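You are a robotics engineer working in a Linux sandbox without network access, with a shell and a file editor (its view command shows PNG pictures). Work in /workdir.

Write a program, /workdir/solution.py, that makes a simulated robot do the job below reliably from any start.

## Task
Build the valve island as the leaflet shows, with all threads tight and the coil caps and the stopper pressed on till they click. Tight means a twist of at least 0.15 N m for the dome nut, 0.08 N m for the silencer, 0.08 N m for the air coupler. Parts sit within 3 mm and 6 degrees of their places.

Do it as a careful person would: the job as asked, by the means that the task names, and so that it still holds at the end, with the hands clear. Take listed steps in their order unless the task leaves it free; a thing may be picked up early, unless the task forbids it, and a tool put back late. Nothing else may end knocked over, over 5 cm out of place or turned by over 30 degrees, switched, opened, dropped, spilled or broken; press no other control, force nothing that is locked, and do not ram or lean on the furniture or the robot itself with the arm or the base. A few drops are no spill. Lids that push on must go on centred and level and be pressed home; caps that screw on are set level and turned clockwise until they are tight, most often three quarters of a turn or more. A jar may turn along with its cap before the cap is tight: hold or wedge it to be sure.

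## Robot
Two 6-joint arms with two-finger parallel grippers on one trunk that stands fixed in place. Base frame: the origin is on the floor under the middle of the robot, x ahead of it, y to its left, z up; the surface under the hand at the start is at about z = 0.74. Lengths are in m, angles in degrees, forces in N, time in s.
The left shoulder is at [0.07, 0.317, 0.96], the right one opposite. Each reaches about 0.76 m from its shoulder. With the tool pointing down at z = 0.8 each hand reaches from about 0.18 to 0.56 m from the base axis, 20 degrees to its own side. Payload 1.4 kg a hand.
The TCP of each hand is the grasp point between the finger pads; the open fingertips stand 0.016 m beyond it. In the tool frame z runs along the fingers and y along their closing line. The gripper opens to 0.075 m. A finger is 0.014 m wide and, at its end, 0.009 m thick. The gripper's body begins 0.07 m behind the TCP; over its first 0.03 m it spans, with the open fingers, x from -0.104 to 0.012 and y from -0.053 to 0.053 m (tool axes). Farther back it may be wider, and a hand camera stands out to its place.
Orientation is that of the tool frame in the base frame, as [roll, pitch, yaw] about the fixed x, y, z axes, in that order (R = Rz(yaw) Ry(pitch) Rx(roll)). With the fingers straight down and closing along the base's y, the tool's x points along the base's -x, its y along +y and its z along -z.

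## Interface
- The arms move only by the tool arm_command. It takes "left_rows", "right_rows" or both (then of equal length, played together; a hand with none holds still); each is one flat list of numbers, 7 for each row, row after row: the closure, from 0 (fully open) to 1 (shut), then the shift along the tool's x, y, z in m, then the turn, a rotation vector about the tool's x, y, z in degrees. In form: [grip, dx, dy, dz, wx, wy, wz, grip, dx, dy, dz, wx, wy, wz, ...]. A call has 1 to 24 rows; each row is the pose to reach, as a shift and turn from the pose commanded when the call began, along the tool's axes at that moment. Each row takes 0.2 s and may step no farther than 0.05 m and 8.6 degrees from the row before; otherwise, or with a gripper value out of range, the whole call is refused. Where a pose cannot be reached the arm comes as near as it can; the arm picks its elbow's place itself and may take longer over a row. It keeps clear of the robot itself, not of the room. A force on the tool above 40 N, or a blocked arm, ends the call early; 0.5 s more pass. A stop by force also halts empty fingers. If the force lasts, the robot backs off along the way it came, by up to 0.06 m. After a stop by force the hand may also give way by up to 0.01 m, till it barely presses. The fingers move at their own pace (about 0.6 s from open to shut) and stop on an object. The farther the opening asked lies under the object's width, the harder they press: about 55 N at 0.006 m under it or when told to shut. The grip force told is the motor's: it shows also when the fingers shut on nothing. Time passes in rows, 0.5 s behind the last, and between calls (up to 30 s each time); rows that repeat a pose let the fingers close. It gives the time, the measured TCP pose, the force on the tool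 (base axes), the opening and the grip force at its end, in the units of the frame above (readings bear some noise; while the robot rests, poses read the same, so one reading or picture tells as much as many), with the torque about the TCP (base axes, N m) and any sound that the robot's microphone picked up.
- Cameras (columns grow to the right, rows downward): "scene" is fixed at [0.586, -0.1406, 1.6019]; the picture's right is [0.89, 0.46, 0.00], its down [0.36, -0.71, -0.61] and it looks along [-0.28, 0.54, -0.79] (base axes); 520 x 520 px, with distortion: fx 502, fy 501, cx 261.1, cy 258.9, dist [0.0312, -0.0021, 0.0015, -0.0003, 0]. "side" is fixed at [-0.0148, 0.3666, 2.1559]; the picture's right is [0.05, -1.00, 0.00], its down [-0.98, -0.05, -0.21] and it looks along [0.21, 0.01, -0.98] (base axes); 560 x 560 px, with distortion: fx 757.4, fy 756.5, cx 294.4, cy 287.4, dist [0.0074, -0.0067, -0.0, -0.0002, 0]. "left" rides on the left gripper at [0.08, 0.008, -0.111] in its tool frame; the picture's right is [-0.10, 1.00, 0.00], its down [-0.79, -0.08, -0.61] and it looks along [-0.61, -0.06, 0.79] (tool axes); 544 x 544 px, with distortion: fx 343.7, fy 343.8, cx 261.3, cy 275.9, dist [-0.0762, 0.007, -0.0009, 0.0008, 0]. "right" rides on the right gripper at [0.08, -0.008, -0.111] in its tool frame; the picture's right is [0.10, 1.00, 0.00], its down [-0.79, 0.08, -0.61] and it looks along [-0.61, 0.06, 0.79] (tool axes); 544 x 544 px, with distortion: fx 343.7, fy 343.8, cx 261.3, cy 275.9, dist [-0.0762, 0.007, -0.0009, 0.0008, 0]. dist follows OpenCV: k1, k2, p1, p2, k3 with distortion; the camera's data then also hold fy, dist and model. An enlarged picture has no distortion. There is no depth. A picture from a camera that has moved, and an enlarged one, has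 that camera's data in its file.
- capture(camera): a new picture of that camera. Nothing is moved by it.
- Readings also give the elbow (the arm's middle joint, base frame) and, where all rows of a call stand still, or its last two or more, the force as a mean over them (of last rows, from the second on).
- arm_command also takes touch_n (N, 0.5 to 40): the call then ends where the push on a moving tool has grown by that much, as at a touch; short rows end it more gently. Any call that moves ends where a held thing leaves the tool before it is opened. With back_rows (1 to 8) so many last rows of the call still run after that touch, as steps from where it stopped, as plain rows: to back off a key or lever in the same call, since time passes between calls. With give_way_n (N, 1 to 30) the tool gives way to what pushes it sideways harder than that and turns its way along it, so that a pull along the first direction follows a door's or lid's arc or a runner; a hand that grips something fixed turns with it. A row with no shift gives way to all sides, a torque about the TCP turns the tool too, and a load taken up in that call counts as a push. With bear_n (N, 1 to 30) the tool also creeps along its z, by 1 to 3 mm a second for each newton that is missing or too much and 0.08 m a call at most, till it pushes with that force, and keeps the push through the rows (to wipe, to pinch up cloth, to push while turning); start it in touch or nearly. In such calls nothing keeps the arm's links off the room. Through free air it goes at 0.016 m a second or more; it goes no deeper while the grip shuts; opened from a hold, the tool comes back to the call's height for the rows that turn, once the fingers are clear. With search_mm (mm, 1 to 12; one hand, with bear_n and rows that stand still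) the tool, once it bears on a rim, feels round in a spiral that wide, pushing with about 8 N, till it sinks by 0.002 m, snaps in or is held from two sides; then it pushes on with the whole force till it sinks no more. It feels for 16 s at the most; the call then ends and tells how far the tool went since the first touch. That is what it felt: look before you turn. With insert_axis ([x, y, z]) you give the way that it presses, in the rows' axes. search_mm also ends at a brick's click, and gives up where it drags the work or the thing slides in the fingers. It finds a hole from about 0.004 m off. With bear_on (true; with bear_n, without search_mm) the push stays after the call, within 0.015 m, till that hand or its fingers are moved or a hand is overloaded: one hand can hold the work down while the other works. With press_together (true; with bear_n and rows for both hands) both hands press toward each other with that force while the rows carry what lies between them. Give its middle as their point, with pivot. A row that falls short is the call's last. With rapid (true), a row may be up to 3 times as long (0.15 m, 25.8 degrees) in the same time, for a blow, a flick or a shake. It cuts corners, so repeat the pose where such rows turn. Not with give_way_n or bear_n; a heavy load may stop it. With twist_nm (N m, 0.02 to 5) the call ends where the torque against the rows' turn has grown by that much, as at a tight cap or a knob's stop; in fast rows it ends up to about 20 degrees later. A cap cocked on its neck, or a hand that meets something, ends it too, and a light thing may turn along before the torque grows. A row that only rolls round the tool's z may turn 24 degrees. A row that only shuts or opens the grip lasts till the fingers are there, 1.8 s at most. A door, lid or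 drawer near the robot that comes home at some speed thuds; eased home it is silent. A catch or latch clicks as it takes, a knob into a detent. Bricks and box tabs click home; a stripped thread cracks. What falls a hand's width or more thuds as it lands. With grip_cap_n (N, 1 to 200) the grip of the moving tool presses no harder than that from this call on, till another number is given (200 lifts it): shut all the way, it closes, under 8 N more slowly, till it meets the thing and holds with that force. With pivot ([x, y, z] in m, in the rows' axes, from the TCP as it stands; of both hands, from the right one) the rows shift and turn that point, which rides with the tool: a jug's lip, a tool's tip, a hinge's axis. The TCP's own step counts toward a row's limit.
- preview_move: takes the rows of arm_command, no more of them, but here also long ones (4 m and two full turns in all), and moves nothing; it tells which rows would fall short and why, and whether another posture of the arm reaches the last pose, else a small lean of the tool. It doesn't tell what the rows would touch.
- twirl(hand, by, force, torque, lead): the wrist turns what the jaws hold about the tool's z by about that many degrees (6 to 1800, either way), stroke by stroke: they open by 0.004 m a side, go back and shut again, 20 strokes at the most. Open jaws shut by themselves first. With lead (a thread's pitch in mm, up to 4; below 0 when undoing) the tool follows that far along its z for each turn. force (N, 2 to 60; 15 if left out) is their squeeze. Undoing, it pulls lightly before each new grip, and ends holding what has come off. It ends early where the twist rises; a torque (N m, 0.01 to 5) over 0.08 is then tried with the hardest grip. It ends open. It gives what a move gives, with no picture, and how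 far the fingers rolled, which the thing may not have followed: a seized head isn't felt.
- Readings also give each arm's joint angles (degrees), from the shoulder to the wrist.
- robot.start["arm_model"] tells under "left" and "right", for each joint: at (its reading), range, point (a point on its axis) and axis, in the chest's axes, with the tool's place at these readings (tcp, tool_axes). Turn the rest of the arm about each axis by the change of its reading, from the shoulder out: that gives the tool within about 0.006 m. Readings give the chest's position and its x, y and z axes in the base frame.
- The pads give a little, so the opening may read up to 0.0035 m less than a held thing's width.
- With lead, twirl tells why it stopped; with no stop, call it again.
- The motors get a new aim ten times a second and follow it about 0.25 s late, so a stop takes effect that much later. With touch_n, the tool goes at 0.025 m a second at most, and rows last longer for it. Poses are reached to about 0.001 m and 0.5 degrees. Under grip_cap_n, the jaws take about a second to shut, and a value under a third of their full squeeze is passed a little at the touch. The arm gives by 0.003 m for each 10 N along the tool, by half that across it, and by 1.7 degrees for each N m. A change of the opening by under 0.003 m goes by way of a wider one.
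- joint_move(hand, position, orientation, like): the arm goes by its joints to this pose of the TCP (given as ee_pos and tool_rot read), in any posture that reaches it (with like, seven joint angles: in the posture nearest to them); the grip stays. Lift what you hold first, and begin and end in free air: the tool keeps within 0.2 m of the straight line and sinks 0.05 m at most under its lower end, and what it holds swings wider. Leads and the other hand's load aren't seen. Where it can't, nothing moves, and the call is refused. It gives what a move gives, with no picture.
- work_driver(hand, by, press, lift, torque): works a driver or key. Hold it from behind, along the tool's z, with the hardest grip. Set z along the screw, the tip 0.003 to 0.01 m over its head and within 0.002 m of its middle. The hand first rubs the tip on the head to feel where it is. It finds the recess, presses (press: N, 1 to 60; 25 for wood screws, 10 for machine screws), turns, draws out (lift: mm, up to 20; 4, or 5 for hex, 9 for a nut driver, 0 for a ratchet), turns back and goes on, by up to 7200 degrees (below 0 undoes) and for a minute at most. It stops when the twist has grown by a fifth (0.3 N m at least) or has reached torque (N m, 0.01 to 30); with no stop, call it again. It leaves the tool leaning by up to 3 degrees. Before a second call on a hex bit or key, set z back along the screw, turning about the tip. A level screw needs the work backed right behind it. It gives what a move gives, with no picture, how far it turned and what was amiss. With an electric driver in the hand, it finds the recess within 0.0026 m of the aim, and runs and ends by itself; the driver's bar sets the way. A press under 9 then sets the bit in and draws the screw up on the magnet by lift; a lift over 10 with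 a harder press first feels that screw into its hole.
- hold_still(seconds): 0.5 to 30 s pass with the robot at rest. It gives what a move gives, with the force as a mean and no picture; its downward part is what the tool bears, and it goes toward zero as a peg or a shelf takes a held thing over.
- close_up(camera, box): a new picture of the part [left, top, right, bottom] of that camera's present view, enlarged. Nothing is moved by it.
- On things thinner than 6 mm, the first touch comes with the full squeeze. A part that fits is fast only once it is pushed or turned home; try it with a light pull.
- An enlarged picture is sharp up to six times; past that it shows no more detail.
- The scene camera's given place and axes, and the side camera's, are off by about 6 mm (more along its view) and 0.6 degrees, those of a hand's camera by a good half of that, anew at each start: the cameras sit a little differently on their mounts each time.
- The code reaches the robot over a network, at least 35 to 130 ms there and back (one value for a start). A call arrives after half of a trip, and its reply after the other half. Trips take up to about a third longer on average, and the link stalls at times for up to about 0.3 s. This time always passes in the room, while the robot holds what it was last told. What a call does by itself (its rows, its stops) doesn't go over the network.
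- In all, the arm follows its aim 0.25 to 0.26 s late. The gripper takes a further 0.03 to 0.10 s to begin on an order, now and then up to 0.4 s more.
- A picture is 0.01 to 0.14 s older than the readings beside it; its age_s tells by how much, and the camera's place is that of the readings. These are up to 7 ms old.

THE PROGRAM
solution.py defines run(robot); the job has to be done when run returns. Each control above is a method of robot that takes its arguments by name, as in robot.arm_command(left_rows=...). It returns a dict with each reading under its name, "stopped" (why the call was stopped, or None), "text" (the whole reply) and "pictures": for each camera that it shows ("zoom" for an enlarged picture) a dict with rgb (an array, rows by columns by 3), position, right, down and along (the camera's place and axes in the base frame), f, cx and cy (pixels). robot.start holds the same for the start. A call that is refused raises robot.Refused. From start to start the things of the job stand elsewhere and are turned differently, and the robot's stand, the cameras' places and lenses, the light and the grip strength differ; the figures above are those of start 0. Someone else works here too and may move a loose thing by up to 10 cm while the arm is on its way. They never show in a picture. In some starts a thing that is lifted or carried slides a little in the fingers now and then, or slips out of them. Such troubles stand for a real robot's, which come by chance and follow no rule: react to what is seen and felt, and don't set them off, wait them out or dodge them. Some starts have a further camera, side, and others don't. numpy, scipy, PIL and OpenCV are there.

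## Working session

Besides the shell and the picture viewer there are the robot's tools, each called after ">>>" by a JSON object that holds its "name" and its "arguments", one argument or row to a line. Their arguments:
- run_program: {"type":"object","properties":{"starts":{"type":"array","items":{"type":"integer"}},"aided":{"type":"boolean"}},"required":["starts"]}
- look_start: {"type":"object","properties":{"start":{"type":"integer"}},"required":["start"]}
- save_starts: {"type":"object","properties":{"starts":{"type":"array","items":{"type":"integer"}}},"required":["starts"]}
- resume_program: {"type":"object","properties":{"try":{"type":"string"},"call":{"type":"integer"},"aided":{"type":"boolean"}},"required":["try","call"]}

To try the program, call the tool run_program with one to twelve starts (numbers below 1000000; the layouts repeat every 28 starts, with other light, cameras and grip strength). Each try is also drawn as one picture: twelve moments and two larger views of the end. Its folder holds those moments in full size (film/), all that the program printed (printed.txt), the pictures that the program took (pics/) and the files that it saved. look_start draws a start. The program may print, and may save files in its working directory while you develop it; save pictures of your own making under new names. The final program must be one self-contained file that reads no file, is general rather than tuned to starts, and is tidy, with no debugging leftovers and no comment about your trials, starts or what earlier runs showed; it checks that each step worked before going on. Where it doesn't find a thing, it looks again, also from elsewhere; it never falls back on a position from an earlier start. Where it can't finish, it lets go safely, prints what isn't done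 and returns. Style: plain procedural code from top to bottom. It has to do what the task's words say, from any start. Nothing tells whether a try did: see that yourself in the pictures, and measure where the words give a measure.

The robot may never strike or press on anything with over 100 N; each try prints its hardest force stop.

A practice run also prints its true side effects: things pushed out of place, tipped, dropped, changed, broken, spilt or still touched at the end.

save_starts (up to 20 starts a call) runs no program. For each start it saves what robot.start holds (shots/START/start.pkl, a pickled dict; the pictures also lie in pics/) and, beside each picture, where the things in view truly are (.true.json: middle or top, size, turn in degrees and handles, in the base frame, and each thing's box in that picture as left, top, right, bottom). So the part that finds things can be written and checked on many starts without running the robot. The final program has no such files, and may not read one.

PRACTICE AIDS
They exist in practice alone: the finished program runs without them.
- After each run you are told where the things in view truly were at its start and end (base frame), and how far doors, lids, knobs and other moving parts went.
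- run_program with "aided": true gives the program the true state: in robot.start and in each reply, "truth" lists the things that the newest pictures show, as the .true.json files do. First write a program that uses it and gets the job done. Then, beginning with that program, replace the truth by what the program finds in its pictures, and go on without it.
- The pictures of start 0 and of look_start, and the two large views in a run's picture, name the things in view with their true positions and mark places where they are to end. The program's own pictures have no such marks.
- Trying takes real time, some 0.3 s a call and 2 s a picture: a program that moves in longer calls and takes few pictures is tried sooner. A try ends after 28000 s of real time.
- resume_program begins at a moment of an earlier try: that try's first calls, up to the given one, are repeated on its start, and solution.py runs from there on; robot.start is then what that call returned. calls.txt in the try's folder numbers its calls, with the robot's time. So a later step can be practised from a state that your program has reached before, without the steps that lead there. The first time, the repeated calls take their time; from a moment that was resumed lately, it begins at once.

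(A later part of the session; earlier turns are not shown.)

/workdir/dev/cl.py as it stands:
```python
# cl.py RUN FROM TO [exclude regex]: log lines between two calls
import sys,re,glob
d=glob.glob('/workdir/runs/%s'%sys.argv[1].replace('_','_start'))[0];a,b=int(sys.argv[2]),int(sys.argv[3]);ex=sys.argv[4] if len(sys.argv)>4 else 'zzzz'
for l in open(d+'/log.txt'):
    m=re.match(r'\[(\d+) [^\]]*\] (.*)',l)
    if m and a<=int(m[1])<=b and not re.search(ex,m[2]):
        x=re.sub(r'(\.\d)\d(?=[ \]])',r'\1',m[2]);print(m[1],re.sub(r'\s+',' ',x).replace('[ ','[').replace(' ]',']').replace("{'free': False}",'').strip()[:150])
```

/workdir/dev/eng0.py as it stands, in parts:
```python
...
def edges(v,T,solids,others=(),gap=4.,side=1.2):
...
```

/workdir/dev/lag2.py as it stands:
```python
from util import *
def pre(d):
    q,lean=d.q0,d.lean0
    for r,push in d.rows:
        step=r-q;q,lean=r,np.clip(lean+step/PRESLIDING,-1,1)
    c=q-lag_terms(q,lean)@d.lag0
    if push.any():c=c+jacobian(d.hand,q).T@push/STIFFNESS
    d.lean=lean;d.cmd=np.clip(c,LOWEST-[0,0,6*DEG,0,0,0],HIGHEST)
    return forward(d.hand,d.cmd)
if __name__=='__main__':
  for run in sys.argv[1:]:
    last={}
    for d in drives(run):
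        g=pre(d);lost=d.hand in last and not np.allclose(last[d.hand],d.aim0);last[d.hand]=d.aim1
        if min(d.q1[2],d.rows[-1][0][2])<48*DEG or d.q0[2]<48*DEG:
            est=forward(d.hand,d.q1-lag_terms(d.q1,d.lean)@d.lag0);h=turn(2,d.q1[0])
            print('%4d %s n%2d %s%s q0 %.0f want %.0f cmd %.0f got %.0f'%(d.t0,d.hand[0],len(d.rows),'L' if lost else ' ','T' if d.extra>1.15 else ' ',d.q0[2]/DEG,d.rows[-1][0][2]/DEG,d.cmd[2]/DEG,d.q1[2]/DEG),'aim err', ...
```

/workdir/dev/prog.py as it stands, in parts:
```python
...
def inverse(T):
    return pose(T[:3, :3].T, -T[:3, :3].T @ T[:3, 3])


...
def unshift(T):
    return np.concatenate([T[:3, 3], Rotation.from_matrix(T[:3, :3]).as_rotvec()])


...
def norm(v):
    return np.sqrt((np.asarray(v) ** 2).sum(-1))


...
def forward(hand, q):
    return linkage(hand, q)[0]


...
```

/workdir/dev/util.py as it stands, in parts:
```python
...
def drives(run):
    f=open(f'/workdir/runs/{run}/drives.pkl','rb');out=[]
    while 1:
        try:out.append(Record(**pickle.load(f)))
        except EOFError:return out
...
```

```bash
cd /workdir; python dev/cl.py 029_35 508 515; python dev/cl.py 029_35 562 568;  python dev/cl.py 029_43 493 499; python dev/cl.py 029_43 807 813
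```

```text
508 drive left 4 err [6.7 -0.9 7.6] dq [-0.1 0.2 -2.3 1.8 -0.0 -0.1] F [-0.5 -0.6 -1.6] Mz 0.0 w 26.1 z 119.7
508 stroke left angle 180 tilt 0 w 10 manifold [-0.4 -8.6 -1.6]
510 drive left 30 err [-4.4 3.2 -5.9] dq [0.8 0.0 1.5 -1.6 -0.0 -1.1] F [0. -0.8 0.] Mz -0.0 w 33.9 z 98.1 T
511 measure 183 work OK q 0.7 sup 399 strain 5.7 moved [1.5 2.8 -0.4] [0.1 -0.0 0.5]
511 measure 184 nut OK q 0.8 sup 139 strain 1.1 moved [0.4 -0.4 0.1] [-0. -0.2 1.8]
512 drive left 5 err [1.4 -3.3 -2.1] dq [-0.7 0.3 0.1 -0.5 0.0 0.9] F [0.8 -0.1 0.1] Mz -0.0 w 33.9 z 84.3 T
513 drive left 4 err [0.2 0.8 8.7] dq [0.1 -0.9 -1.1 2.2 -0.0 -0.0] F [-0.2 0.1 -1.2] Mz -0.0 w 33.9 z 95.2 T
514 drive left 5 err [3.3 -0.2 3.7] dq [-0.1 -0.0 -0.9 0.7 -0.0 -0.1] F [0.4 -0.1 0.8] Mz -0.0 w 33.9 z 90.3
514 MISHAP RuntimeError('the fingers are held up on their way down') in ['screw_in', 'grip_seated', 'reach_grip']
514 RECOVER
515 drive left 4 err [-2.1 -0.5 -0.1] dq [0. -0.4 0.6 -0.2 -0.0 0.1] F [-1.1 -0.2 -1.2] Mz -0.0 w 33.9 z 125.1
562 drive left 4 err [0.1 -4.1 5.6] dq [-0.4 -0.4 -0.7 1.4 -0.2 1.6] F [-0.3 0.6 -1.6] Mz -0.0 w 25.8 z 113.6
562 stroke left angle 40 tilt 0 w 10 manifold [-0.4 -5.5 -0.7]
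563 drive left 7 err [2.2 -2.1 2.2] dq [-0.0 -0.3 -0.2 0.0 -0.4 0.7] F [-0.1 0.2 0.5] Mz 0.0 w 34.0 z 104.7
564 measure 195 work OK q 0.8 sup 459 strain 0.7 moved [-0.3 -0.3 -0.2] [-0.0 0.0 0.2]
564 measure 196 nut OK q 0.8 sup 142 strain 0.7 moved [-0.3 0.0 0.] [0.2 0.1 2.2]
565 drive left 6 err [-2.8 -0.3 -3.9] dq [-0.0 0.0 1.0 -0.9 0.2 0.4] F [0.9 0.1 3.4] Mz -0.0 w 34.0 z 81.0 T
566 drive left 4 err [-2.5 -0.3 -3.7] dq [-0.0 -0. 1.0 -0.9 0.2 0.3] F [-0.1 -0.5 1.6] Mz 0.0 w 34.0 z 81.4
567 drive left 4 err [6.3 2.1 6.3] dq [0.1 -0.0 -1.7 1.2 0.2 0.2] F [-1.6 -0.2 0.1] Mz 0.0 w 34.0 z 91.4 T
567 MISHAP RuntimeError('the fingers are held up on their way down') in ['screw_in', 'grip_seated', 'reach_grip']
567 RECOVER
568 drive left 4 err [2.1 -0.0 1.2] dq [-0.1 0.3 -0.8 0.5 0.0 0.0] F [0. -0.5 -1.3] Mz -0.0 w 34.0 z 127.6
494 drive left 30 err [-2.8 0.2 -6.9] dq [-0.3 -0.3 2.2 -2.6 0.5 0.4] F [0.2 -0.6 1.] Mz 0.0 w 34.1 z 96.4 T
495 measure 189 work OK q 0.7 sup 524 strain 0.8 moved [1.1 1.1 0.1] [0.0 -0.1 0.0]
495 measure 190 nut OK q 0.7 sup 131 strain 0.3 moved [-0.3 0.0 0.0] [-0.0 0.1 0.2]
496 drive left 4 err [5.7 0.1 1.5] dq [0.1 0.5 -1.0 0.0 -0.0 -0.2] F [-2.2 -0.2 0.3] Mz 0.0 w 34.1 z 87.6 T
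497 drive left 5 err [2.9 -2.1 7.8] dq [-0.3 -0.7 -1.1 1.6 -0. 0.4] F [0.9 0.8 -1.] Mz 0.0 w 34.1 z 93.7 T
498 drive left 5 err [1.0 -0.4 6.1] dq [-0.0 -0.7 -0.7 1.3 -0. -0.0] F [0. 0.3 1.1] Mz 0.0 w 34.1 z 92.2
498 MISHAP RuntimeError('the fingers are held up on their way down') in ['screw_in', 'grip_seated', 'reach_grip']
498 RECOVER
499 drive left 4 err [-2.0 -0.4 -2.4] dq [-0.1 0.2 0.3 -0.1 -0. 0.0] F [0.2 0.2 -0.9] Mz -0.0 w 34.1 z 124.9
807 STOP arm_command stopped in row 10 (left hand): the torque grew by the amount asked; the commanded pose is now the measured one
807 drive left 20 {'twist_nm': 0.065} err [1.3 2.5 -2.9] dq [5.5 7.9 -12. 3.8 -0.1 70.2] F [0.5 1.2 -1.9] Mz -0.1 w 13.0 z 56.3
807 turned 54 total 1073 twist 0.0 True off [0.4 0.3 0.5] [0.0 -0.3] F [0.5 1.2 -1.9] M [-0.0 0. -0.1] w 13.0
809 drive left 4 err [3.7 -4.2 6.1] dq [-0.1 0.4 -2.2 1.9 -0.1 1.9] F [-0.3 -0.5 -1.3] Mz 0.0 w 29.8 z 90.8
809 stroke left angle 40 tilt 0 w 17 manifold [0.8 -12.1 1.4]
810 drive left 9 err [-5.0 1.3 -6.8] dq [-0.1 0.1 1.6 -1.5 0. -0.0] F [-0.4 -0.3 1.2] Mz 0.0 w 26.0 z 73.2 T
811 measure 317 work OK q 0.8 sup 136 strain 3.0 moved [0.1 0.0 -0.4] [0.0 -0.1 0.2]
811 measure 318 silencer OK q 0.7 sup 106 strain 0.3 moved [0.3 -0.0 0.2] [0.0 -0.1 1.3]
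812 drive left 7 err [0.4 0.3 7.6] dq [-0.3 -1.3 -0.0 1.0 0.7 0.2] F [-1.1 -0.5 9.1] Mz -0.0 w 25.8 z 50.5
812 MISHAP RuntimeError('the fingers are held up on their way down') in ['screw_in', 'grip_seated', 'reach_grip']
812 RECOVER
813 drive left 4 err [1.4 -0.6 0.6] dq [-0.0 -0.1 0.0 -0.3 -0.0 -0.] F [-0.2 0.9 -1.5] Mz -0.0 w 25.9 z 86.1
```

```bash
cd /workdir; for s in 35 44 52 43; do echo == $s; awk '/DONE nut/{n++} n==1' runs/029_start$s/log.txt | grep "turned\|shut nut" | sed 's/^\[\([0-9]*\)[^]]*\] */\1 /; s/  */ /g; s/shut nut from [0-9.]* to//; s/(10.0) site in tool//; s/off .* F/F/;s/\[ /[/g' | tr '\n' ' ' | sed 's/\( w [0-9.]*\) /\1\n/g' | tail -11 | cut -c1-150; done; grep -n "moving\|went\|turned" runs/029_start43/printed.txt | head
```

```text
== 35
559  8.9  [0.07 -0.26 12.12] 560 turned 62 total 1943 twist 0.07 True F [-1.1 1.3 0.4] M [-0.09 -0.11 -0.07] w 8.9
579  9.1  [-0.01 0.01 14.61] 580 turned 7 total 1950 twist 0.07 True F [0.8 1.2 0.6] M [-0.09 -0.11 -0.07] w 9.1
586  9.0  [0.61 -0.34 12.77] 587 turned 40 total 1990 twist 0.22 False F [1.3 1.6 1.1] M [-0.01 0.05 0.08] w 8.9
593  8.8  [0.58 1.36 13.28] 594 turned 4 total 1993 twist 0.07 True F [-0.1 1.9 2.6] M [-0.02 -0.11 -0.07] w 8.8
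600  12.5  [-1.89 -0.71 10.1 ] 601 turned 40 total 2033 twist 0.20 False F [1.6 1.4 6.5] M [-0.21 0. 0.08] w 12.5
607  8.8  [0. -0.67 12.21] 608 turned 3 total 2036 twist 0.07 True F [-0.2 1.3 -0.3] M [-0.09 -0.09 -0.1 ] w 8.8
614  9.0  [-0.06 -0.3 13.58] 615 turned 39 total 2075 twist 0.18 False F [-1.6 0.6 0.9] M [0.05 0.03 0.14] w 9.1
622  8.9  [1.05 0.47 15.1 ] 623 turned 4 total 2079 twist 0.07 True F [-0.1 2.6 3.4] M [-0.05 -0.06 -0.19] w 8.9
629  8.6  [0.92 -0.46 13.57] 630 turned 39 total 2118 twist 0.17 False F [1.7 0.8 2. ] M [-0.08 0.13 0.18] w 8.7
636  8.7  [-0.1 -0.77 12.24] 637 turned 3 total 2120 twist 0.07 True F [1.1 0.2 1.6] M [0.02 0.02 -0.2 ] w 8.7
643  8.8  [-0.92 -1.08 11.95] 644 turned 3 total 2124 twist 0.17 True F [0.8 0.7 1.5] M [0.09 0.07 -0.06] w 8.7
== 44
523  8.7  [-0.65 0.2 14.01] 525 turned 180 total 1921 twist 0.07 False F [0.2 -1.1 1.1] M [0.07 0.04 0.05] w 8.7
532  8.7  [-0.35 0.34 12.41] 533 turned 31 total 1952 twist 0.07 True F [0.8 1.7 2.1] M [-0.06 -0.1 -0.08] w 8.7
539  8.9  [0.6 -1.25 12.23] 540 turned 39 total 1991 twist 0.22 False F [0.8 -0.6 3.5] M [0.03 -0.2 0.09] w 8.9
546  9.0  [0.39 -0.33 12.48] 547 turned 3 total 1994 twist 0.07 True F [0.3 1.5 2.5] M [0.06 -0.12 -0.08] w 9.0
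553  8.9  [0.46 -0.13 11.89] 554 turned 39 total 2033 twist 0.20 False F [1.2 0.3 2.3] M [0.05 -0.04 0.09] w 8.9
560  8.8  [0.28 1.15 13.99] 561 turned 3 total 2036 twist 0.07 True F [-0.2 0.9 1.3] M [0.02 0. -0.13] w 8.8
567  8.9  [0.81 -0.05 12.73] 568 turned 39 total 2075 twist 0.18 False F [0.1 1.2 3.2] M [0.08 0.07 0.11] w 8.9
574  8.8  [0.85 0.9 15.35] 575 turned 3 total 2078 twist 0.07 True F [0.4 0.9 3.1] M [0.03 0.03 -0.12] w 8.8
582  8.9  [0.08 0.71 13.83] 583 turned 39 total 2116 twist 0.17 False F [-0.8 -0.1 -4.5] M [0.05 0.1 0.23] w 8.9
589  8.8  [0.24 -0.62 12.83] 590 turned 2 total 2119 twist 0.07 True F [1.7 0.4 2.9] M [0.03 0.04 -0.17] w 8.8
596  9.0  [0.08 0.63 13.19] 597 turned 4 total 2122 twist 0.17 True F [0.2 -0.6 -0.5] M [0.05 -0.06 -0.1 ] w 9.0
== 52
504  8.6  [-0.37 0.88 14. ] 506 turned 180 total 1558 twist 0.15 False F [1.3 0.1 1.8] M [0.01 0.06 0.02] w 8.6
513  9.0  [-0.39 0.24 14.21] 515 turned 180 total 1738 twist 0.15 False F [3.3 -1.6 0.4] M [0.1 0.13 0.07] w 9.0
522  9.0  [-1.6 0.57 13.76] 524 turned 180 total 1918 twist 0.07 False F [0.9 1.1 -3.2] M [-0.02 -0.18 0.04] w 9.1
531  9.0  [-0.87 2.84 12.74] 532 turned 3 total 1922 twist 0.07 True F [-0.6 1.6 3.2] M [-0.11 -0.28 -0.09] w 9.0
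538  8.8  [-0.45 -0.15 12.75] 539 turned 39 total 1961 twist 0.22 False F [0.6 -0.7 1.5] M [0.01 0. 0.08] w 8.8
545  9.0  [1.41 -0.76 12.17] 546 turned 9 total 1970 twist 0.07 True F [0.2 0.9 2.3] M [0.02 -0.09 -0.07] w 9.0
552  8.9  [0.35 -0.27 15.06] 553 turned 40 total 2009 twist 0.20 False F [1.3 0.8 10.5] M [-0.07 0.14 0.08] w 8.9
559  9.1  [0.69 -0.3 11.73] 560 turned 39 total 2048 twist 0.07 True F [0.3 1.1 2. ] M [-0.07 -0.04 -0.07] w 9.1
566  9.0  [1.18 0.6 12.81] 567 turned 39 total 2087 twist 0.18 False F [2. 1.1 1.2] M [-0.1 0.01 0.19] w 9.1
573  8.9  [0.77 0.82 12.18] 574 turned 3 total 2089 twist 0.07 True F [0.3 -1.1 2.1] M [0.06 -0.03 -0.15] w 8.9
580  8.8  [0.63 0.45 16.07] 581 turned 13 total 2103 twist 0.17 True F [-0.1 1.5 2.6] M [-0.06 0.03 -0.08] w 8.8
== 43
461  8.8  [0.59 0.43 13.28] 463 turned 180 total 1020 twist 0.15 False F [3. -0.6 2.6] M [-0.01 0. 0.05] w 8.8
470  8.8  [-0.89 1.62 15.76] 472 turned 180 total 1200 twist 0.15 False F [1.1 -0.1 1.6] M [0. -0.03 0.05] w 8.8
479  9.0  [0.2 0.39 12.71] 481 turned 180 total 1380 twist 0.15 False F [2.2 0.2 1.2] M [0. 0.14 0.03] w 9.0
488  9.0  [-0.42 -0.93 12.08] 490 turned 180 total 1560 twist 0.15 False F [1.2 1.2 -5.1] M [0.04 -0.12 0.05] w 9.0
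513  8.9  [0.65 0.32 14.77] 515 turned 180 total 1739 twist 0.15 False F [0.9 0. 2.3] M [0.06 0. 0.01] w 8.9
522  8.9  [1.05 -0.8 12.56] 523 turned 154 total 1894 twist 0.07 True F [0.3 1.2 0.3] M [-0.06 -0.09 -0.06] w 8.9
531  12.3  [4.65 3.19 9.91] 532 turned 40 total 1933 twist 0.22 False F [-2.3 0.3 6.4] M [-0.07 -0.04 0.09] w 12.4
539  9.0  [-1.28 -0.16 14.08] 540 turned 111 total 2044 twist 0.07 True F [-0.1 1.8 0.5] M [-0.06 0.1 -0.12] w 9.1
546  9.1  [-0.43 0.39 12.5 ] 547 turned 39 total 2084 twist 0.20 False F [2.3 0.1 2.2] M [-0.06 0.06 0.21] w 9.1
553  8.9  [1.03 0.74 13.9 ] 554 turned 3 total 2086 twist 0.07 True F [-0.7 -0.8 3.1] M [0.02 -0.09 -0.14] w 8.9
560  8.8  [0.49 0.26 15.11] 561 turned 9 total 2095 twist 0.18 True F [0.7 -0.1 1.4] M [0. 0.05 0. ] w 8.9
```

```bash
cd /workdir; cat > dev/t.py <<'E'
from lag2 import *
R=[]
for s in (35,43,44,52,39):
    for d in drives('029_start%d'%s):
        if len(d.rows)>22 or d.opt.get('twist_nm') or np.allclose(d.aim1,forward(d.hand,d.q1),atol=1e-7):continue
        g=pre(d);T0,T1=forward(d.hand,d.q0),forward(d.hand,d.q1)
        c=(g-d.aim0)[:3,3];want=(forward(d.hand,d.rows[-1][0])-T0)[:3,3];m=(T1-T0)[:3,3];lagv=(g-forward(d.hand,d.rows[-1][0]))[:3,3]
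        rot=norm(unshift(inverse(d.aim0)@g)[3:])
        R.append([d.extra,len(d.rows),norm(c)/MM,norm(want)/MM,norm(m)/MM,want@c/norm(c)**2,m@c/norm(c)**2,norm(lagv)/MM,rot/DEG,norm(d.F),c[2]/MM,d.rows[-1][1].any(),norm((T1-g)[:3,3])/MM,norm(m-want)/MM])
R=np.array(R);pickle.dump(R,open('/tmp/R.pkl','wb'));print(len(R));print(np.histogram(R[:,0],np.arange(0.4,2.6,.1))[0])
T=R[:,0]>1.15
def tab(name,v,edges,sel=True):
    print(name,' '.join('%g:%d/%d'%(a,(T&sel&(v>=a)&(v<b)).sum(),(sel&(v>=a)&(v<b)).sum()) for a,b in zip(edges,edges[1:])))
short=(R[:,1]<=9)&(R[:,11]==0)
tab('rows',R[:,1],[1,4,6,8,10,14,18,23])
tab('cmd',R[:,2],[0,5,10,15,20,25,30,40,60,100,999],short)
tab('want/cmd',R[:,5],[-9,0,.2,.3,.4,.5,.6,.7,.8,.9,1,1.2,9],short)
tab('lag',R[:,7],[0,2,4,6,8,10,12,15,20,99],short)
tab('lag/cmd',R[:,7]/R[:,2],[0,.1,.2,.3,.4,.5,.7,1,99],short)
tab('rot',R[:,8],[0,1,2,3,5,10,30,200],short)
tab('cz',R[:,10],[-999,-40,-20,-10,0,10,20,40,999],short)
print('err T',np.percentile(R[T&short,13],[25,50,75]),'noT',np.percentile(R[~T&short,13],[25,50,75]))
print('to cmd T',np.percentile(R[T&short,12],[25,50,75]),'noT',np.percentile(R[~T&short,12],[25,50,75]))
print(R[T&short][:25,[0,1,2,3,4,5,7,8,9,10,12,13]])
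E
OMP_NUM_THREADS=1 python dev/t.py
```

```text
1716
[ 87 523 421 200  87  26   6   8  11  59  79  82  66  31  14   8   4   0   0   0   0]
rows 1:4/54 4:149/1004 6:89/359 8:6/27 10:16/60 14:46/97 18:46/115
cmd 0:3/15 5:20/68 10:79/285 15:60/249 20:37/139 25:17/75 30:22/340 40:3/107 60:4/88 100:3/8
want/cmd -9:2/8 0:20/97 0.2:3/23 0.3:2/33 0.4:9/43 0.5:11/95 0.6:4/104 0.7:7/153 0.8:16/130 0.9:97/319 1:76/362 1.2:1/7
lag 0:4/10 2:21/56 4:53/133 6:81/259 8:48/345 10:35/236 12:6/173 15:0/115 20:0/47
lag/cmd 0:8/13 0.1:22/126 0.2:45/406 0.3:47/203 0.4:41/139 0.5:54/240 0.7:19/142 1:12/105
rot 0:30/145 1:124/565 2:55/426 3:27/185 5:6/35 10:1/9 30:5/9
cz -999:0/11 -40:45/205 -20:128/466 -10:26/61 0:13/69 10:5/50 20:24/333 40:7/179
err T [1.53 2.5  5.53] noT [1.3  2.2  4.89]
to cmd T [4.5  6.16 8.23] noT [ 7.07 10.25 13.78]
[[  1.58   8.   109.95 105.11 110.03   0.95   8.18  32.87   0.83  55.72   0.96   8.44]
 [  1.75   7.   258.77 254.27 259.71   0.98   4.83  48.34   2.   115.78   3.76   6.09]
 [  1.84   3.     7.17   4.15   4.7    0.06   1.98   2.22   0.62   4.5    1.52   1.03]
 [  1.84   5.    21.11  14.22  13.71   0.66   8.84   1.56   0.63 -20.7    9.15   0.86]
 [  1.69   4.     9.58   1.     1.75   0.07   4.61   1.93   0.88   7.97   4.38   0.8 ]
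 [  1.47   5.    14.79  15.13  14.66   1.02  10.44   0.95   1.24 -14.73  10.94   0.5 ]
 [  1.69   4.     9.89   9.97   8.8    1.01  10.63   1.21   1.32  -9.78  11.63   1.62]
 [  1.52   5.    15.68  16.15  16.17   1.03  11.37   1.03   1.44 -15.66  10.75   1.11]
 [  1.73   5.    11.    10.95  11.5    0.99   6.57   1.15   1.27 -10.83   5.67   1.36]
 [  1.61   4.    10.99  11.05  11.51   1.01   6.87   1.54   0.81 -10.82   6.83   0.58]
 [  1.59   5.    14.48  14.5   15.06   1.     6.93   0.99   0.66 -14.47   6.1    0.99]
 [  1.72   6.    23.09  23.55  27.63   1.02   8.71   2.38   0.99 -23.07   3.64   7.71]
 [  1.47   5.    11.54  11.54  10.61   0.99   4.48   1.64   0.58 -10.11   5.52   2.06]
 [  1.54   4.     8.95   8.36  11.14   0.89   6.29   1.85   2.03  -5.42   6.09   2.93]
 [  1.52   6.    17.72  17.89  20.04   1.01  11.19   1.88   0.67 -17.59   9.15   2.22]
 [  1.63   4.    10.     9.53  12.43   0.9    6.41   1.9    1.88  -7.95   3.43   3.2 ]
 [  1.91   4.     9.38   8.76  12.81   0.82   4.32   1.44   0.9   -5.7    8.63   6.81]
 [  1.68   7.    23.73  10.94  20.38   0.45   8.49   2.72   1.51 -17.93   3.62   9.49]
 [  1.55   5.    15.88  14.16  18.58   0.89   7.7    3.51   1.97 -12.5    5.99   4.6 ]
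 [  1.92   6.    21.75  22.96  30.78   1.06  10.01   2.07   1.02 -21.25   1.64   9.07]
 [  1.64   4.     9.85   8.95   9.15   0.91   5.43   3.5    0.99  -8.03   8.25   3.14]
 [  1.49   4.     5.84   3.39   4.72   0.53   9.62   1.77   1.87  -1.55   8.34   1.87]
 [  1.57   5.    16.48  15.    18.65   0.9    9.09   3.72   0.81 -12.34   7.86   4.24]
 [  1.9    4.    15.96   4.54  12.11   0.2    7.62   2.13   1.22  14.09   3.29   8.82]
 [  1.54   4.    11.03  10.5   12.69   0.95  11.16   1.72   1.24 -10.96   9.53   2.28]]
```

```bash
cd /workdir; cat > dev/trim1.py <<'E'
from lag2 import *
def table(run):
    R=[];N={};last={};since={}
    for d in drives(run):
        h=d.hand;g=pre(d);T0,T1=forward(h,d.q0),forward(h,d.q1)
        if h not in N or not np.allclose(last[h],d.aim0):N[h]=d.aim0.copy();since[h]=0 if h not in last else 100
        last[h]=d.aim1
        if np.allclose(d.aim1,T1,atol=1e-7):N[h]=T1;since[h]=100;continue
        n0=N[h];N[h]=n0@inverse(d.aim0)@g;since[h]+=1
        W=forward(h,d.rows[-1][0])
        R.append(Record(run=run,t=d.t0,h=h,n=len(d.rows),T=d.extra>1.15,extra=d.extra,c=(N[h]-n0)[:3,3]/MM,e0=(T0-n0)[:3,3]/MM,e1=(T1-N[h])[:3,3]/MM,ew=(W-N[h])[:3,3]/MM,off0=(d.aim0-n0)[:3,3]/MM,off1=(d.aim1-N[h])[:3,3]/MM,
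            r1=unshift(T1@inverse(N[h]))[3:]/DEG,rc=unshift(N[h]@inverse(n0))[3:]/DEG,F=d.F,since=since[h],opt=d.opt,push=d.rows[-1][1].any(),d=d,N=N[h],n0=n0))
    return R
if __name__=='__main__':
    np.set_printoptions(precision=0,suppress=True,linewidth=200)
    for r in [r for r in table('029_start43') if r.h=='left'][:75]:
        print('%4d n%2d %s'%(r.t,r.n,'T' if r.T else ' '),'cmd',r.c,'e1',r.e1,'ew',r.ew,'off',r.off1,'F',r.F)
E
OMP_NUM_THREADS=1 python dev/trim1.py | sed 's/\. / /g; s/\.\]/]/g; s/  */ /g; s/\[ /[/g'
```

```text
 0 n13 cmd [-245 197 32] e1 [1 -1 -2] ew [3 -4 -7] off [-1 1 2] F [-0 1 1]
 40 n16 cmd [283 -249 -66] e1 [-3 2 -1] ew [0 4 3] off [-3 0 -1] F [-1 -0 0]
 44 n15 cmd [-16 -69 -40] e1 [-1 -0 -2] ew [-2 -1 1] off [-3 1 -2] F [1 -0 1]
 47 n 8 T cmd [15 77 -38] e1 [-1 -0 -0] ew [2 2 5] off [-6 -1 -6] F [0 -1 1]
 51 n28 T cmd [16 -16 -23] e1 [-0 -1 -1] ew [-2 -2 -2] off [-4 1 -5] F [0 -0 1]
 59 n11 cmd [-1 103 33] e1 [-7 -2 -12] ew [-5 -1 -10] off [-5 0 -5] F [0 0 -1]
 62 n 7 cmd [15 40 9] e1 [-3 1 -1] ew [-5 0 -3] off [-4 0 -5] F [-2 -2 1]
 64 n24 cmd [-311 107 119] e1 [0 3 -3] ew [-0 2 -0] off [-3 0 -2] F [-0 1 1]
 70 n16 T cmd [268 136 -228] e1 [3 4 8] ew [0 5 8] off [-3 -0 -4] F [-0 1 0]
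 74 n 6 cmd [-6 1 -22] e1 [3 3 7] ew [3 5 8] off [-2 -1 -4] F [0 -1 2]
 76 n 5 cmd [0 1 -14] e1 [4 5 10] ew [3 4 7] off [-2 -1 -4] F [-1 -1 3]
 80 n 4 cmd [7 10 63] e1 [-4 -7 -16] ew [-4 -6 -16] off [-2 -1 -3] F [0 -1 -0]
 81 n23 T cmd [8 -321 6] e1 [-1 0 -0] ew [3 -1 0] off [-6 -0 -5] F [0 -1 1]
 87 n 5 T cmd [7 0 -11] e1 [-2 -1 -2] ew [-5 -1 -2] off [-5 -0 -6] F [-2 -1 0]
 90 n 5 cmd [-5 -1 -16] e1 [5 1 4] ew [-0 0 -1] off [-5 0 -6] F [0 -0 3]
 92 n 3 cmd [16 2 28] e1 [-5 -0 -11] ew [-10 -2 -13] off [-3 1 -5] F [-1 -0 -1]
 93 n 7 cmd [-19 -3 -15] e1 [5 2 2] ew [3 1 -0] off [-2 1 -5] F [-0 -0 1]
 95 n 5 T cmd [-2 -1 -15] e1 [3 1 -3] ew [5 2 1] off [-2 1 -4] F [2 -0 2]
 98 n 4 cmd [4 -1 -6] e1 [1 1 3] ew [1 2 1] off [-2 1 -5] F [-1 -0 5]
 99 n 4 cmd [2 1 7] e1 [-1 1 -3] ew [-1 -0 -4] off [-2 1 -5] F [2 -0 4]
 102 n 4 cmd [3 6 33] e1 [-11 -6 -13] ew [-4 -4 -10] off [-8 -0 -7] F [0 -1 -2]
 104 n15 cmd [177 150 -30] e1 [1 0 10] ew [-1 1 5] off [-8 -0 -8] F [-0 -1 0]
 107 n 7 cmd [-4 2 -27] e1 [3 -0 9] ew [1 1 9] off [-7 -0 -8] F [0 -1 1]
 109 n 5 cmd [-1 0 -15] e1 [3 1 12] ew [2 1 9] off [-7 -0 -8] F [2 0 5]
 113 n 4 cmd [14 4 67] e1 [-10 -2 -22] ew [-10 -3 -18] off [-6 0 -8] F [0 1 -1]
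 115 n23 T cmd [-177 -207 5] e1 [-2 -0 -0] ew [-1 -1 -1] off [-6 1 -6] F [-0 0 1]
 121 n 5 cmd [1 -1 -14] e1 [1 0 -0] ew [-1 -0 -0] off [-6 1 -7] F [-0 -1 0]
 123 n 5 cmd [-1 -0 -15] e1 [-0 0 -1] ew [-0 0 -1] off [-6 1 -7] F [-0 -0 1]
 124 n 5 cmd [-6 -4 -9] e1 [5 3 3] ew [5 3 3] off [-6 1 -6] F [-0 2 6]
 126 n 4 cmd [6 3 6] e1 [-1 0 -3] ew [-1 1 -3] off [-6 1 -7] F [-0 -0 3]
 129 n 4 cmd [8 0 34] e1 [-8 0 -9] ew [-9 0 -12] off [-4 1 -4] F [-1 0 -1]
 131 n21 cmd [175 295 -39] e1 [5 -0 15] ew [4 2 14] off [-4 1 -4] F [0 -0 0]
 136 n 6 cmd [-3 3 -23] e1 [5 1 13] ew [5 1 15] off [-4 1 -4] F [2 1 0]
 137 n 5 cmd [-1 -1 -15] e1 [6 1 17] ew [5 1 14] off [-4 1 -4] F [-0 -1 6]
 141 n 4 cmd [14 6 73] e1 [-5 -3 -22] ew [-7 -3 -20] off [-3 2 -4] F [-0 0 -2]
 142 n22 T cmd [-185 -345 -3] e1 [-2 1 -1] ew [1 -0 2] off [-6 3 -6] F [0 -0 2]
 149 n 4 cmd [3 -1 -11] e1 [-1 0 -0] ew [-2 1 -1] off [-6 2 -6] F [0 -0 1]
 150 n 5 cmd [-1 0 -15] e1 [-1 0 -1] ew [-1 1 -1] off [-6 2 -6] F [1 -1 2]
 152 n 5 cmd [-8 0 -10] e1 [6 -0 3] ew [7 -0 3] off [-6 2 -6] F [-0 0 5]
 153 n 4 cmd [8 -2 7] e1 [-1 1 -3] ew [-1 1 -3] off [-6 2 -6] F [-1 0 3]
 156 n 4 cmd [9 2 34] e1 [-10 -1 -13] ew [-10 -1 -12] off [-6 2 -8] F [-0 -1 -1]
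 157 n30 cmd [32 397 -13] e1 [1 1 7] ew [2 4 9] off [-6 1 -6] F [0 0 1]
 164 n 7 cmd [-2 3 -33] e1 [1 2 7] ew [1 2 8] off [-6 1 -6] F [-0 0 2]
 166 n 5 cmd [-0 -0 -12] e1 [2 2 7] ew [1 2 8] off [-6 1 -7] F [1 1 1]
 170 n 4 cmd [11 6 66] e1 [-8 -5 -25] ew [-8 -5 -23] off [-5 1 -6] F [-0 -0 -1]
 171 n19 T cmd [-70 -313 2] e1 [-2 -1 -2] ew [-2 -1 -2] off [-5 1 -7] F [-1 -1 -0]
 177 n 5 T cmd [-1 1 -13] e1 [-0 0 -0] ew [-2 -1 -2] off [-4 2 -5] F [0 0 1]
 179 n 6 T cmd [-1 -1 -17] e1 [-0 -0 0] ew [-0 0 -1] off [-4 2 -5] F [0 -0 0]
 182 n 5 cmd [1 0 -4] e1 [-1 -1 1] ew [-1 0 0] off [-4 2 -5] F [1 -1 1]
 183 n 4 T cmd [5 -2 6] e1 [-5 0 -5] ew [-5 1 -5] off [-4 2 -5] F [1 1 -0]
 187 n 5 cmd [2 4 55] e1 [-5 -4 -5] ew [-7 -3 -12] off [-2 2 1] F [0 -1 -2]
 188 n22 T cmd [-51 171 -52] e1 [0 0 2] ew [3 3 9] off [-4 -1 -5] F [1 0 0]
 195 n 7 cmd [1 1 -30] e1 [1 0 0] ew [0 1 2] off [-5 -1 -6] F [-0 -0 1]
 196 n 4 cmd [-1 -1 -12] e1 [1 2 0] ew [1 1 1] off [-5 -1 -6] F [1 0 2]
 200 n 4 cmd [9 8 50] e1 [-7 -7 -17] ew [-7 -7 -15] off [-4 -1 -7] F [0 0 -2]
 201 n22 T cmd [46 -225 9] e1 [-1 -0 -1] ew [-1 -4 -2] off [-5 2 -7] F [0 -1 0]
 207 n 5 T cmd [-0 -4 -13] e1 [0 0 0] ew [-1 -0 -2] off [-5 2 -6] F [1 -0 0]
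 210 n 5 T cmd [-1 -1 -16] e1 [0 0 0] ew [0 0 -0] off [-5 2 -6] F [1 -0 -0]
 212 n 5 cmd [7 -2 -4] e1 [-7 2 0] ew [-6 2 0] off [-5 2 -6] F [-1 0 3]
 213 n 4 T cmd [1 1 7] e1 [-7 0 -4] ew [-8 1 -6] off [-5 2 -6] F [-0 -0 0]
 218 n 5 cmd [2 -2 60] e1 [-0 1 -5] ew [-9 2 -13] off [4 2 2] F [1 0 -1]
 220 n21 cmd [283 75 -46] e1 [-0 -5 -11] ew [6 -4 9] off [3 0 1] F [4 -1 -1]
 225 n 4 cmd [9 3 -19] e1 [9 -4 13] ew [0 -5 1] off [6 1 -6] F [-2 -1 1]
 226 n 6 cmd [-11 -0 -24] e1 [4 -4 2] ew [12 -4 13] off [6 1 -6] F [2 0 -1]
 228 n 6 cmd [16 -7 42] e1 [-1 -1 -13] ew [-3 1 -27] off [5 1 -3] F [3 0 -0]
 230 n 6 cmd [-15 7 -40] e1 [10 -5 12] ew [11 -6 12] off [4 1 -2] F [-4 0 0]
 233 n 4 cmd [9 -2 69] e1 [0 -3 -10] ew [1 -2 -20] off [4 1 -2] F [-1 0 0]
 234 n35 cmd [-231 48 -59] e1 [9 2 10] ew [11 2 10] off [3 1 -1] F [0 0 0]
 243 n 6 cmd [0 -2 -22] e1 [10 1 12] ew [10 3 10] off [3 1 -1] F [-1 -1 1]
 245 n 5 cmd [12 0 64] e1 [-0 -2 -10] ew [-1 -0 -11] off [4 0 -0] F [1 0 -0]
 247 n12 cmd [-9 -4 -17] e1 [9 -1 11] ew [11 -0 11] off [3 0 1] F [0 0 0]
 250 n 7 cmd [1 2 -35] e1 [10 -0 12] ew [10 -0 11] off [3 0 2] F [-0 -0 0]
 252 n 5 cmd [-0 0 -13] e1 [10 0 12] ew [10 -0 11] off [3 1 2] F [-0 0 1]
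 255 n 4 cmd [11 1 55] e1 [-3 -3 -11] ew [-1 -2 -8] off [4 1 1] F [0 0 -3]
 257 n19 T cmd [-82 -164 7] e1 [-2 1 -0] ew [6 -2 7] off [-2 3 -4] F [1 -0 -1]
```

```bash
cd /workdir; cat > dev/t.py <<'E'
from trim1 import *
R=[r for s in (35,43,44,52,39) for r in table('029_start%d'%s) if r.n<=9 and not r.opt.get('twist_nm')]
X={}
for r in R:
    d=r.d;W=forward(r.h,d.rows[-1][0]);T0=forward(r.h,d.q0)
    r.rw=unshift(W@inverse(r.N))[3:]/DEG;r.r0=unshift(T0@inverse(r.n0))[3:]/DEG
    u=r.c/norm(r.c)
    f=dict(ew=norm(r.ew),rw=norm(r.rw),e0=norm(r.e0),r0=norm(r.r0),c=norm(r.c),rc=norm(r.rc),F=norm(r.F),Fz=r.F[2],along=r.ew@u,along0=r.e0@u,de=norm(r.ew-r.e0),dr=norm(r.rw-r.r0),ewz=r.ew[2],cz=r.c[2],push=r.push*1.,n=r.n,off=norm(r.off0),
      ratio=norm(r.ew)/norm(r.c),move=norm(r.c+r.ew-r.e0)/norm(r.c),load=(d.load>0)*1.,e1=norm(r.e1),r1=norm(r.r1))
    for k,v in f.items():X.setdefault(k,[]).append(v)
X={k:np.array(v) for k,v in X.items()};T=np.array([r.T for r in R])
def tree(sel,depth,keys,pad=''):
    n,p=sel.sum(),T[sel].sum();print(pad+'%d/%d'%(p,n),end='')
    best=None
    if depth and min(p,n-p)>6:
        g=lambda s:T[s].sum()*(1-T[s].mean()) if s.any() else 0
        best=min((g(sel&(X[k]<t))+g(sel&(X[k]>=t)),k,t) for k in keys for t in np.unique(np.percentile(X[k][sel],np.arange(3,100,3))))
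        if best[0]>g(sel)-2.5:best=None
    if best is None:print();return
    _,k,t=best;print('  split %s<%.2f'%(k,t));tree(sel&(X[k]<t),depth-1,keys,pad+'    ');tree(sel&(X[k]>=t),depth-1,keys,pad+'    ')
tree(np.ones(len(T),bool),4,[k for k in X if k not in('e1','r1')])
for k in('e1','r1','ew','rw'):print(k,'T',np.percentile(X[k][T],[5,25,50,75,95]),'no',np.percentile(X[k][~T],[1,5,25,50,75,95]))
E
OMP_NUM_THREADS=1 python dev/t.py
```

```text
248/1444  split along<-5.53
    71/910  split c<26.44
        58/437  split ew<14.38
            52/262
            6/175
        13/473
    177/534  split Fz<1.70
        174/429  split cz<9.92
            154/334
            20/95  split de<3.85
                10/17
                10/78
        3/105
e1 T [ 0.76  2.1   5.4   7.88 11.38] no [ 0.87  1.85  6.22 10.29 16.07 24.1 ]
r1 T [0.53 0.98 1.35 1.82 2.47] no [0.36 0.81 1.38 1.71 2.15 2.89]
ew T [ 1.2   3.23  6.55  9.56 14.67] no [ 0.92  2.1   6.58 10.5  15.99 24.83]
rw T [0.54 0.92 1.33 1.79 2.4 ] no [0.42 0.73 1.28 1.63 2.   2.74]
```

```bash
cd /workdir; sed -i "s/^R=.*/R=[r for s in sorted(glob.glob('runs\/02[0-9]_*')) if os.path.exists(s+'\/drives.pkl') and s[5:8] in '022 023 024 025 026 027 028 029' for r in table(s[5:]) if r.n<=12 and not r.opt.get('twist_nm') and r.since<100]/" dev/t.py; cat >> dev/t.py <<'E'
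np.set_printoptions(precision=1,suppress=True,linewidth=200)
for r in R:
    if r.T and norm(r.ew)>6:print(r.run,'%d'%r.t,r.n,'%.1f'%r.extra,'cmd',r.c,'e0',r.e0,'ew',r.ew,'e1',r.e1,'F',r.F)
E
OMP_NUM_THREADS=1 python dev/t.py | sed 's/\([0-9]\)  */\1 /g; s/\[ */[/g' | head -70
```

```text
164/1427 split along<-2.20
    48/984 split rw<0.84
        19/89 split F<2.05
            17/40 split along0<3.22
                9/32
                8/8
            2/49
        29/895
    116/443 split F<1.82
        100/252 split rw<0.78
            35/61
            65/191
        16/191
e1 T [0.57 1.07 1.67 3.06 7.22] no [0.68 1.45 6.2 10.58 16.46 26.47]
r1 T [0.4 0.68 0.97 1.18 1.45] no [0.32 0.67 1.16 1.45 1.74 2.76]
ew T [0.68 1.57 2.93 6.36 11.69] no [0.59 0.95 5.35 10.17 16.17 25.82]
rw T [0.47 0.69 0.96 1.22 1.57] no [0.38 0.64 1.09 1.39 1.69 2.64]
023_start1 73 6 1.6 cmd [9.8 2.4 -18.6] e0 [4.7 2.3 8.2] ew [-7.   0.8 3.8] e1 [-2.6 2.1 4.3] F [-3.  -1.2 2.7]
023_start16 136 9 1.5 cmd [-297.    72.6 220.4] e0 [-1.   0.8 8.4] ew [7.2 -1.  -8.7] e1 [3.9 -2.7 -0.3] F [0.1 0.3 -1.5]
023_start16 153 11 1.4 cmd [-298.    73.4 183.6] e0 [-0.9 0.   1.8] ew [3.5 -4.8 -12.6] e1 [2.  -1.9 2.4] F [-0.2 -1.2 -1.7]
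023_start16 164 9 1.5 cmd [-287.3 76.8 199.5] e0 [2.3 3.5 16.8] ew [5.  1.4 8.2] e1 [-0.3 -0.1 0.2] F [0.1 0.9 1.5]
023_start16 175 9 1.4 cmd [-289.3 84.5 198.3] e0 [1.6 -1.1 16.5] ew [3.7 -4.5 5.8] e1 [0.1 -4.4 1. ] F [0.1 0.3 1. ]
023_start24 194 3 1.7 cmd [-6.1 -4.  -26.6] e0 [-0.9 -8.9 -19.1] ew [4.8 -5.2 2.4] e1 [0.  -2.8 0.6] F [0.  0.1 0.4]
023_start3 44 10 1.7 cmd [-32.1 -39.1 -73. ] e0 [-2.1 -3.7 7.2] ew [-0.  -1.   6.1] e1 [2.  -0.3 5.2] F [0.1 0.6 1.8]
023_start3 53 12 1.7 cmd [11.1 -104.3 -14.3] e0 [-2.4 -1.  -0.8] ew [4.  -1.6 6.9] e1 [-0.9 0.2 0.2] F [0.5 0.1 0.7]
025_start3 48 11 1.6 cmd [24.6 96.5 -36.2] e0 [1.2 -0.1 -1.2] ew [-7.7 -0.1 -1.2] e1 [-1.7 1.  -0. ] F [-2.1 -0.6 0.2]
025_start3 275 6 1.3 cmd [4.2 9.1 -21.5] e0 [6.8 -7.2 15.7] ew [5.8 -7.8 15. ] e1 [6.7 -10.9 15.9] F [-0.1 -0.3 0.4]
025_start7 26 11 1.6 cmd [29.8 -143.7 10.6] e0 [-0.5 0.2 -2.6] ew [-4.2 -0.1 -7.8] e1 [-1.1 -0.8 -0.8] F [-0.3 -0.5 -1.2]
026_start1 124 8 1.5 cmd [-12.1 -17.1 -24.3] e0 [-7.9 -5.7 -28.8] ew [1.9 -0.5 7.8] e1 [-1.8 -0.5 -1.3] F [-1.3 -1.1 -1.4]
026_start1 227 12 1.6 cmd [47.2 -91.1 25.7] e0 [-9.2 -8.5 -21.7] ew [0.7 -0.8 11.7] e1 [0.4 -0.7 4.1] F [-0.2 -0.6 -0.5]
026_start1 231 4 1.8 cmd [2.5 0.5 3.9] e0 [0.4 -0.7 4.1] ew [-1.7 -2.2 -5.8] e1 [-0.5 -0.6 -4.2] F [0.3 -1.  -1.7]
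026_start16 50 12 1.7 cmd [-347.6 275.2 121.6] e0 [-4.4 2.  -3.2] ew [-4.4 3.6 -8.1] e1 [-1.2 -0.9 0.5] F [0.4 0.4 1.1]
026_start16 120 4 1.5 cmd [10.5 2.5 -4. ] e0 [-4.6 -1.9 -4.5] ew [-7.  -3.5 -6.2] e1 [-2.1 -1.4 -2.2] F [-1.1 -0.5 0. ]
026_start16 145 5 1.7 cmd [13.  -2.6 -6.4] e0 [-2.2 1.3 -0.6] ew [-6.9 1.5 -2.9] e1 [1.2 2.  -0.1] F [-0.8 -1.   1. ]
026_start16 359 6 1.8 cmd [-2.4 -6.  -20.1] e0 [5.1 6.6 8.2] ew [5.  6.2 7.2] e1 [-3.4 0.5 -2.7] F [0.4 0.9 -0.7]
026_start24 102 10 2.0 cmd [-320.1 180.7 165.7] e0 [-5.7 -4.1 -11.3] ew [1.5 -0.2 -11.3] e1 [-0.2 -0.7 0.7] F [1.  -0.3 -0.7]
026_start24 117 4 1.2 cmd [17.4 -12.3 52.8] e0 [0.6 -5.2 14.5] ew [-7.8 1.6 -3.5] e1 [-5.8 2.5 -3.4] F [0.4 -0.2 -0.5]
026_start24 272 8 1.7 cmd [-235.1 -99.4 172.1] e0 [-6.5 -5.8 -16.8] ew [-3.7 2.1 -7.7] e1 [-0.8 -0.4 -3.9] F [-1.1 1.4 0.5]
026_start24 287 12 1.8 cmd [74.7 -197.7 36.8] e0 [-1.1 -10.2 -12.5] ew [4.7 -4.2 4.9] e1 [-0.9 -0.3 0.5] F [0.  -0.9 0.6]
026_start24 312 6 1.9 cmd [-3.4 -4.5 -20.9] e0 [5.1 6.5 11.3] ew [5.3 6.4 10.4] e1 [0.6 2.3 1.9] F [0.3 0.4 0.2]
026_start7 141 9 1.7 cmd [-315.4 132.   131.1] e0 [-6.6 -5.8 -11. ] ew [0.7 -3.6 -8.7] e1 [1.2 -1.1 4.1] F [-0.6 -0.4 -1.5]
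026_start7 151 8 1.9 cmd [1.2 23.6 9.9] e0 [2.4 0.5 13.5] ew [1.5 1.1 13.6] e1 [-0.1 -0.1 2.4] F [-0.3 -0.5 1. ]
027_start13 54 12 2.0 cmd [-69.9 121.4 -56.3] e0 [-2.7 -0.   1.9] ew [0.9 1.8 7.6] e1 [0.6 -0.8 0.5] F [0.1 0.  0.8]
027_start15 51 8 1.6 cmd [12.2 80.8 -40. ] e0 [0.4 -0.8 -0.7] ew [3.4 -0.1 5.7] e1 [-0.8 -0.7 -0. ] F [0.5 -0.7 0. ]
028_start13 260 7 1.9 cmd [-15.3 -1.5 -30.2] e0 [3.2 0.5 2. ] ew [5.7 0.8 2.7] e1 [1.7 0.6 1.4] F [0.2 -0.4 1. ]
028_start14 94 6 1.2 cmd [-1.2 0.  -16.6] e0 [5.2 0.7 13.5] ew [5.1 1.  12.5] e1 [5.2 1.2 16.1] F [-0.1 -1.1 5.2]
028_start15 202 4 1.8 cmd [6.3 4.6 9.6] e0 [-0.5 -0.5 -0.9] ew [-5.7 -4.7 -7.1] e1 [0.7 0.6 -0.3] F [0.7 -0.1 -1.1]
029_start35 27 8 1.6 cmd [28.  -90.6 55.6] e0 [1.  2.  2.4] ew [-3.8 1.2 -6.7] e1 [0.2 0.6 0.7] F [-0.7 0.4 -0.2]
029_start35 34 7 1.7 cmd [-215.9 82.7 116.2] e0 [2.  -2.   3.4] ew [5.9 0.9 -1.4] e1 [-0.   0.5 -0.1] F [0.6 -0.2 -1.9]
029_start35 60 3 1.8 cmd [3.5 4.4 4.5] e0 [0.2 1.2 1.4] ew [-3.2 0.1 -5.7] e1 [-2.4 0.2 -6.3] F [-0.1 -0.1 -0.6]
029_start39 199 4 1.6 cmd [11.2 7.4 25. ] e0 [5.9 9.2 18.3] ew [-4.7 1.9 -5.3] e1 [-3.5 0.2 -2.4] F [-0.3 -0.1 -0.1]
029_start39 319 4 1.8 cmd [7.2 8.3 21.3] e0 [4.6 6.9 8.1] ew [-2.7 -0.1 -11.8] e1 [-4.  -0.6 -8. ] F [0.1 0.1 -1.3]
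029_start39 333 4 1.2 cmd [13.3 -7.4 66. ] e0 [6.2 -1.5 18. ] ew [-6.5 4.2 -10.4] e1 [-5.6 3.4 -8.2] F [-0.1 0.  -1.5]
029_start43 183 4 1.6 cmd [5.1 -1.9 6.4] e0 [-0.5 -0.5 0.7] ew [-5.2 0.8 -5.4] e1 [-5.1 0.2 -5. ] F [0.8 0.6 -0.2]
029_start43 213 4 1.6 cmd [0.8 0.6 6.6] e0 [-7.   1.6 0. ] ew [-8.1 1.1 -6.2] e1 [-7.   0.1 -3.6] F [-0.1 -0.1 0.1]
029_start43 289 6 1.4 cmd [5.1 -2.2 -17. ] e0 [-3.8 -4.1 -4.3] ew [-3.4 -3.8 -4.2] e1 [-1.3 -0.1 -1.1] F [-0.1 -1.2 -0.1]
029_start44 35 10 1.7 cmd [44.4 122.7 -44.1] e0 [-1.  -0.   0.8] ew [2.1 1.8 7.2] e1 [-1.4 -0.4 0.9] F [0.1 0.9 2. ]
029_start44 78 4 1.9 cmd [9.1 5.3 -4.1] e0 [0.9 -0.4 0.1] ew [-5.5 -3.8 -3.2] e1 [4.3 0.9 0.3] F [-1.7 -0.8 0.5]
029_start44 81 6 1.8 cmd [-13.4 -6.7 -19.8] e0 [4.3 0.9 0.3] ew [7.6 2.8 1.5] e1 [6.1 2.8 -3. ] F [2.   1.8 -0.8]
029_start44 236 5 1.7 cmd [-0.5 -0.4 -12.9] e0 [5.   1.8 10.8] ew [5.1 2.  10.2] e1 [3.9 2.  3.5] F [1.1 0.6 0.6]
029_start52 145 3 1.3 cmd [7.4 0.8 36.3] e0 [-0.5 0.4 0.9] ew [-10.   -0.5 -13.9] e1 [-1.2 0.  -1.5] F [0.4 0.2 -0.2]
```

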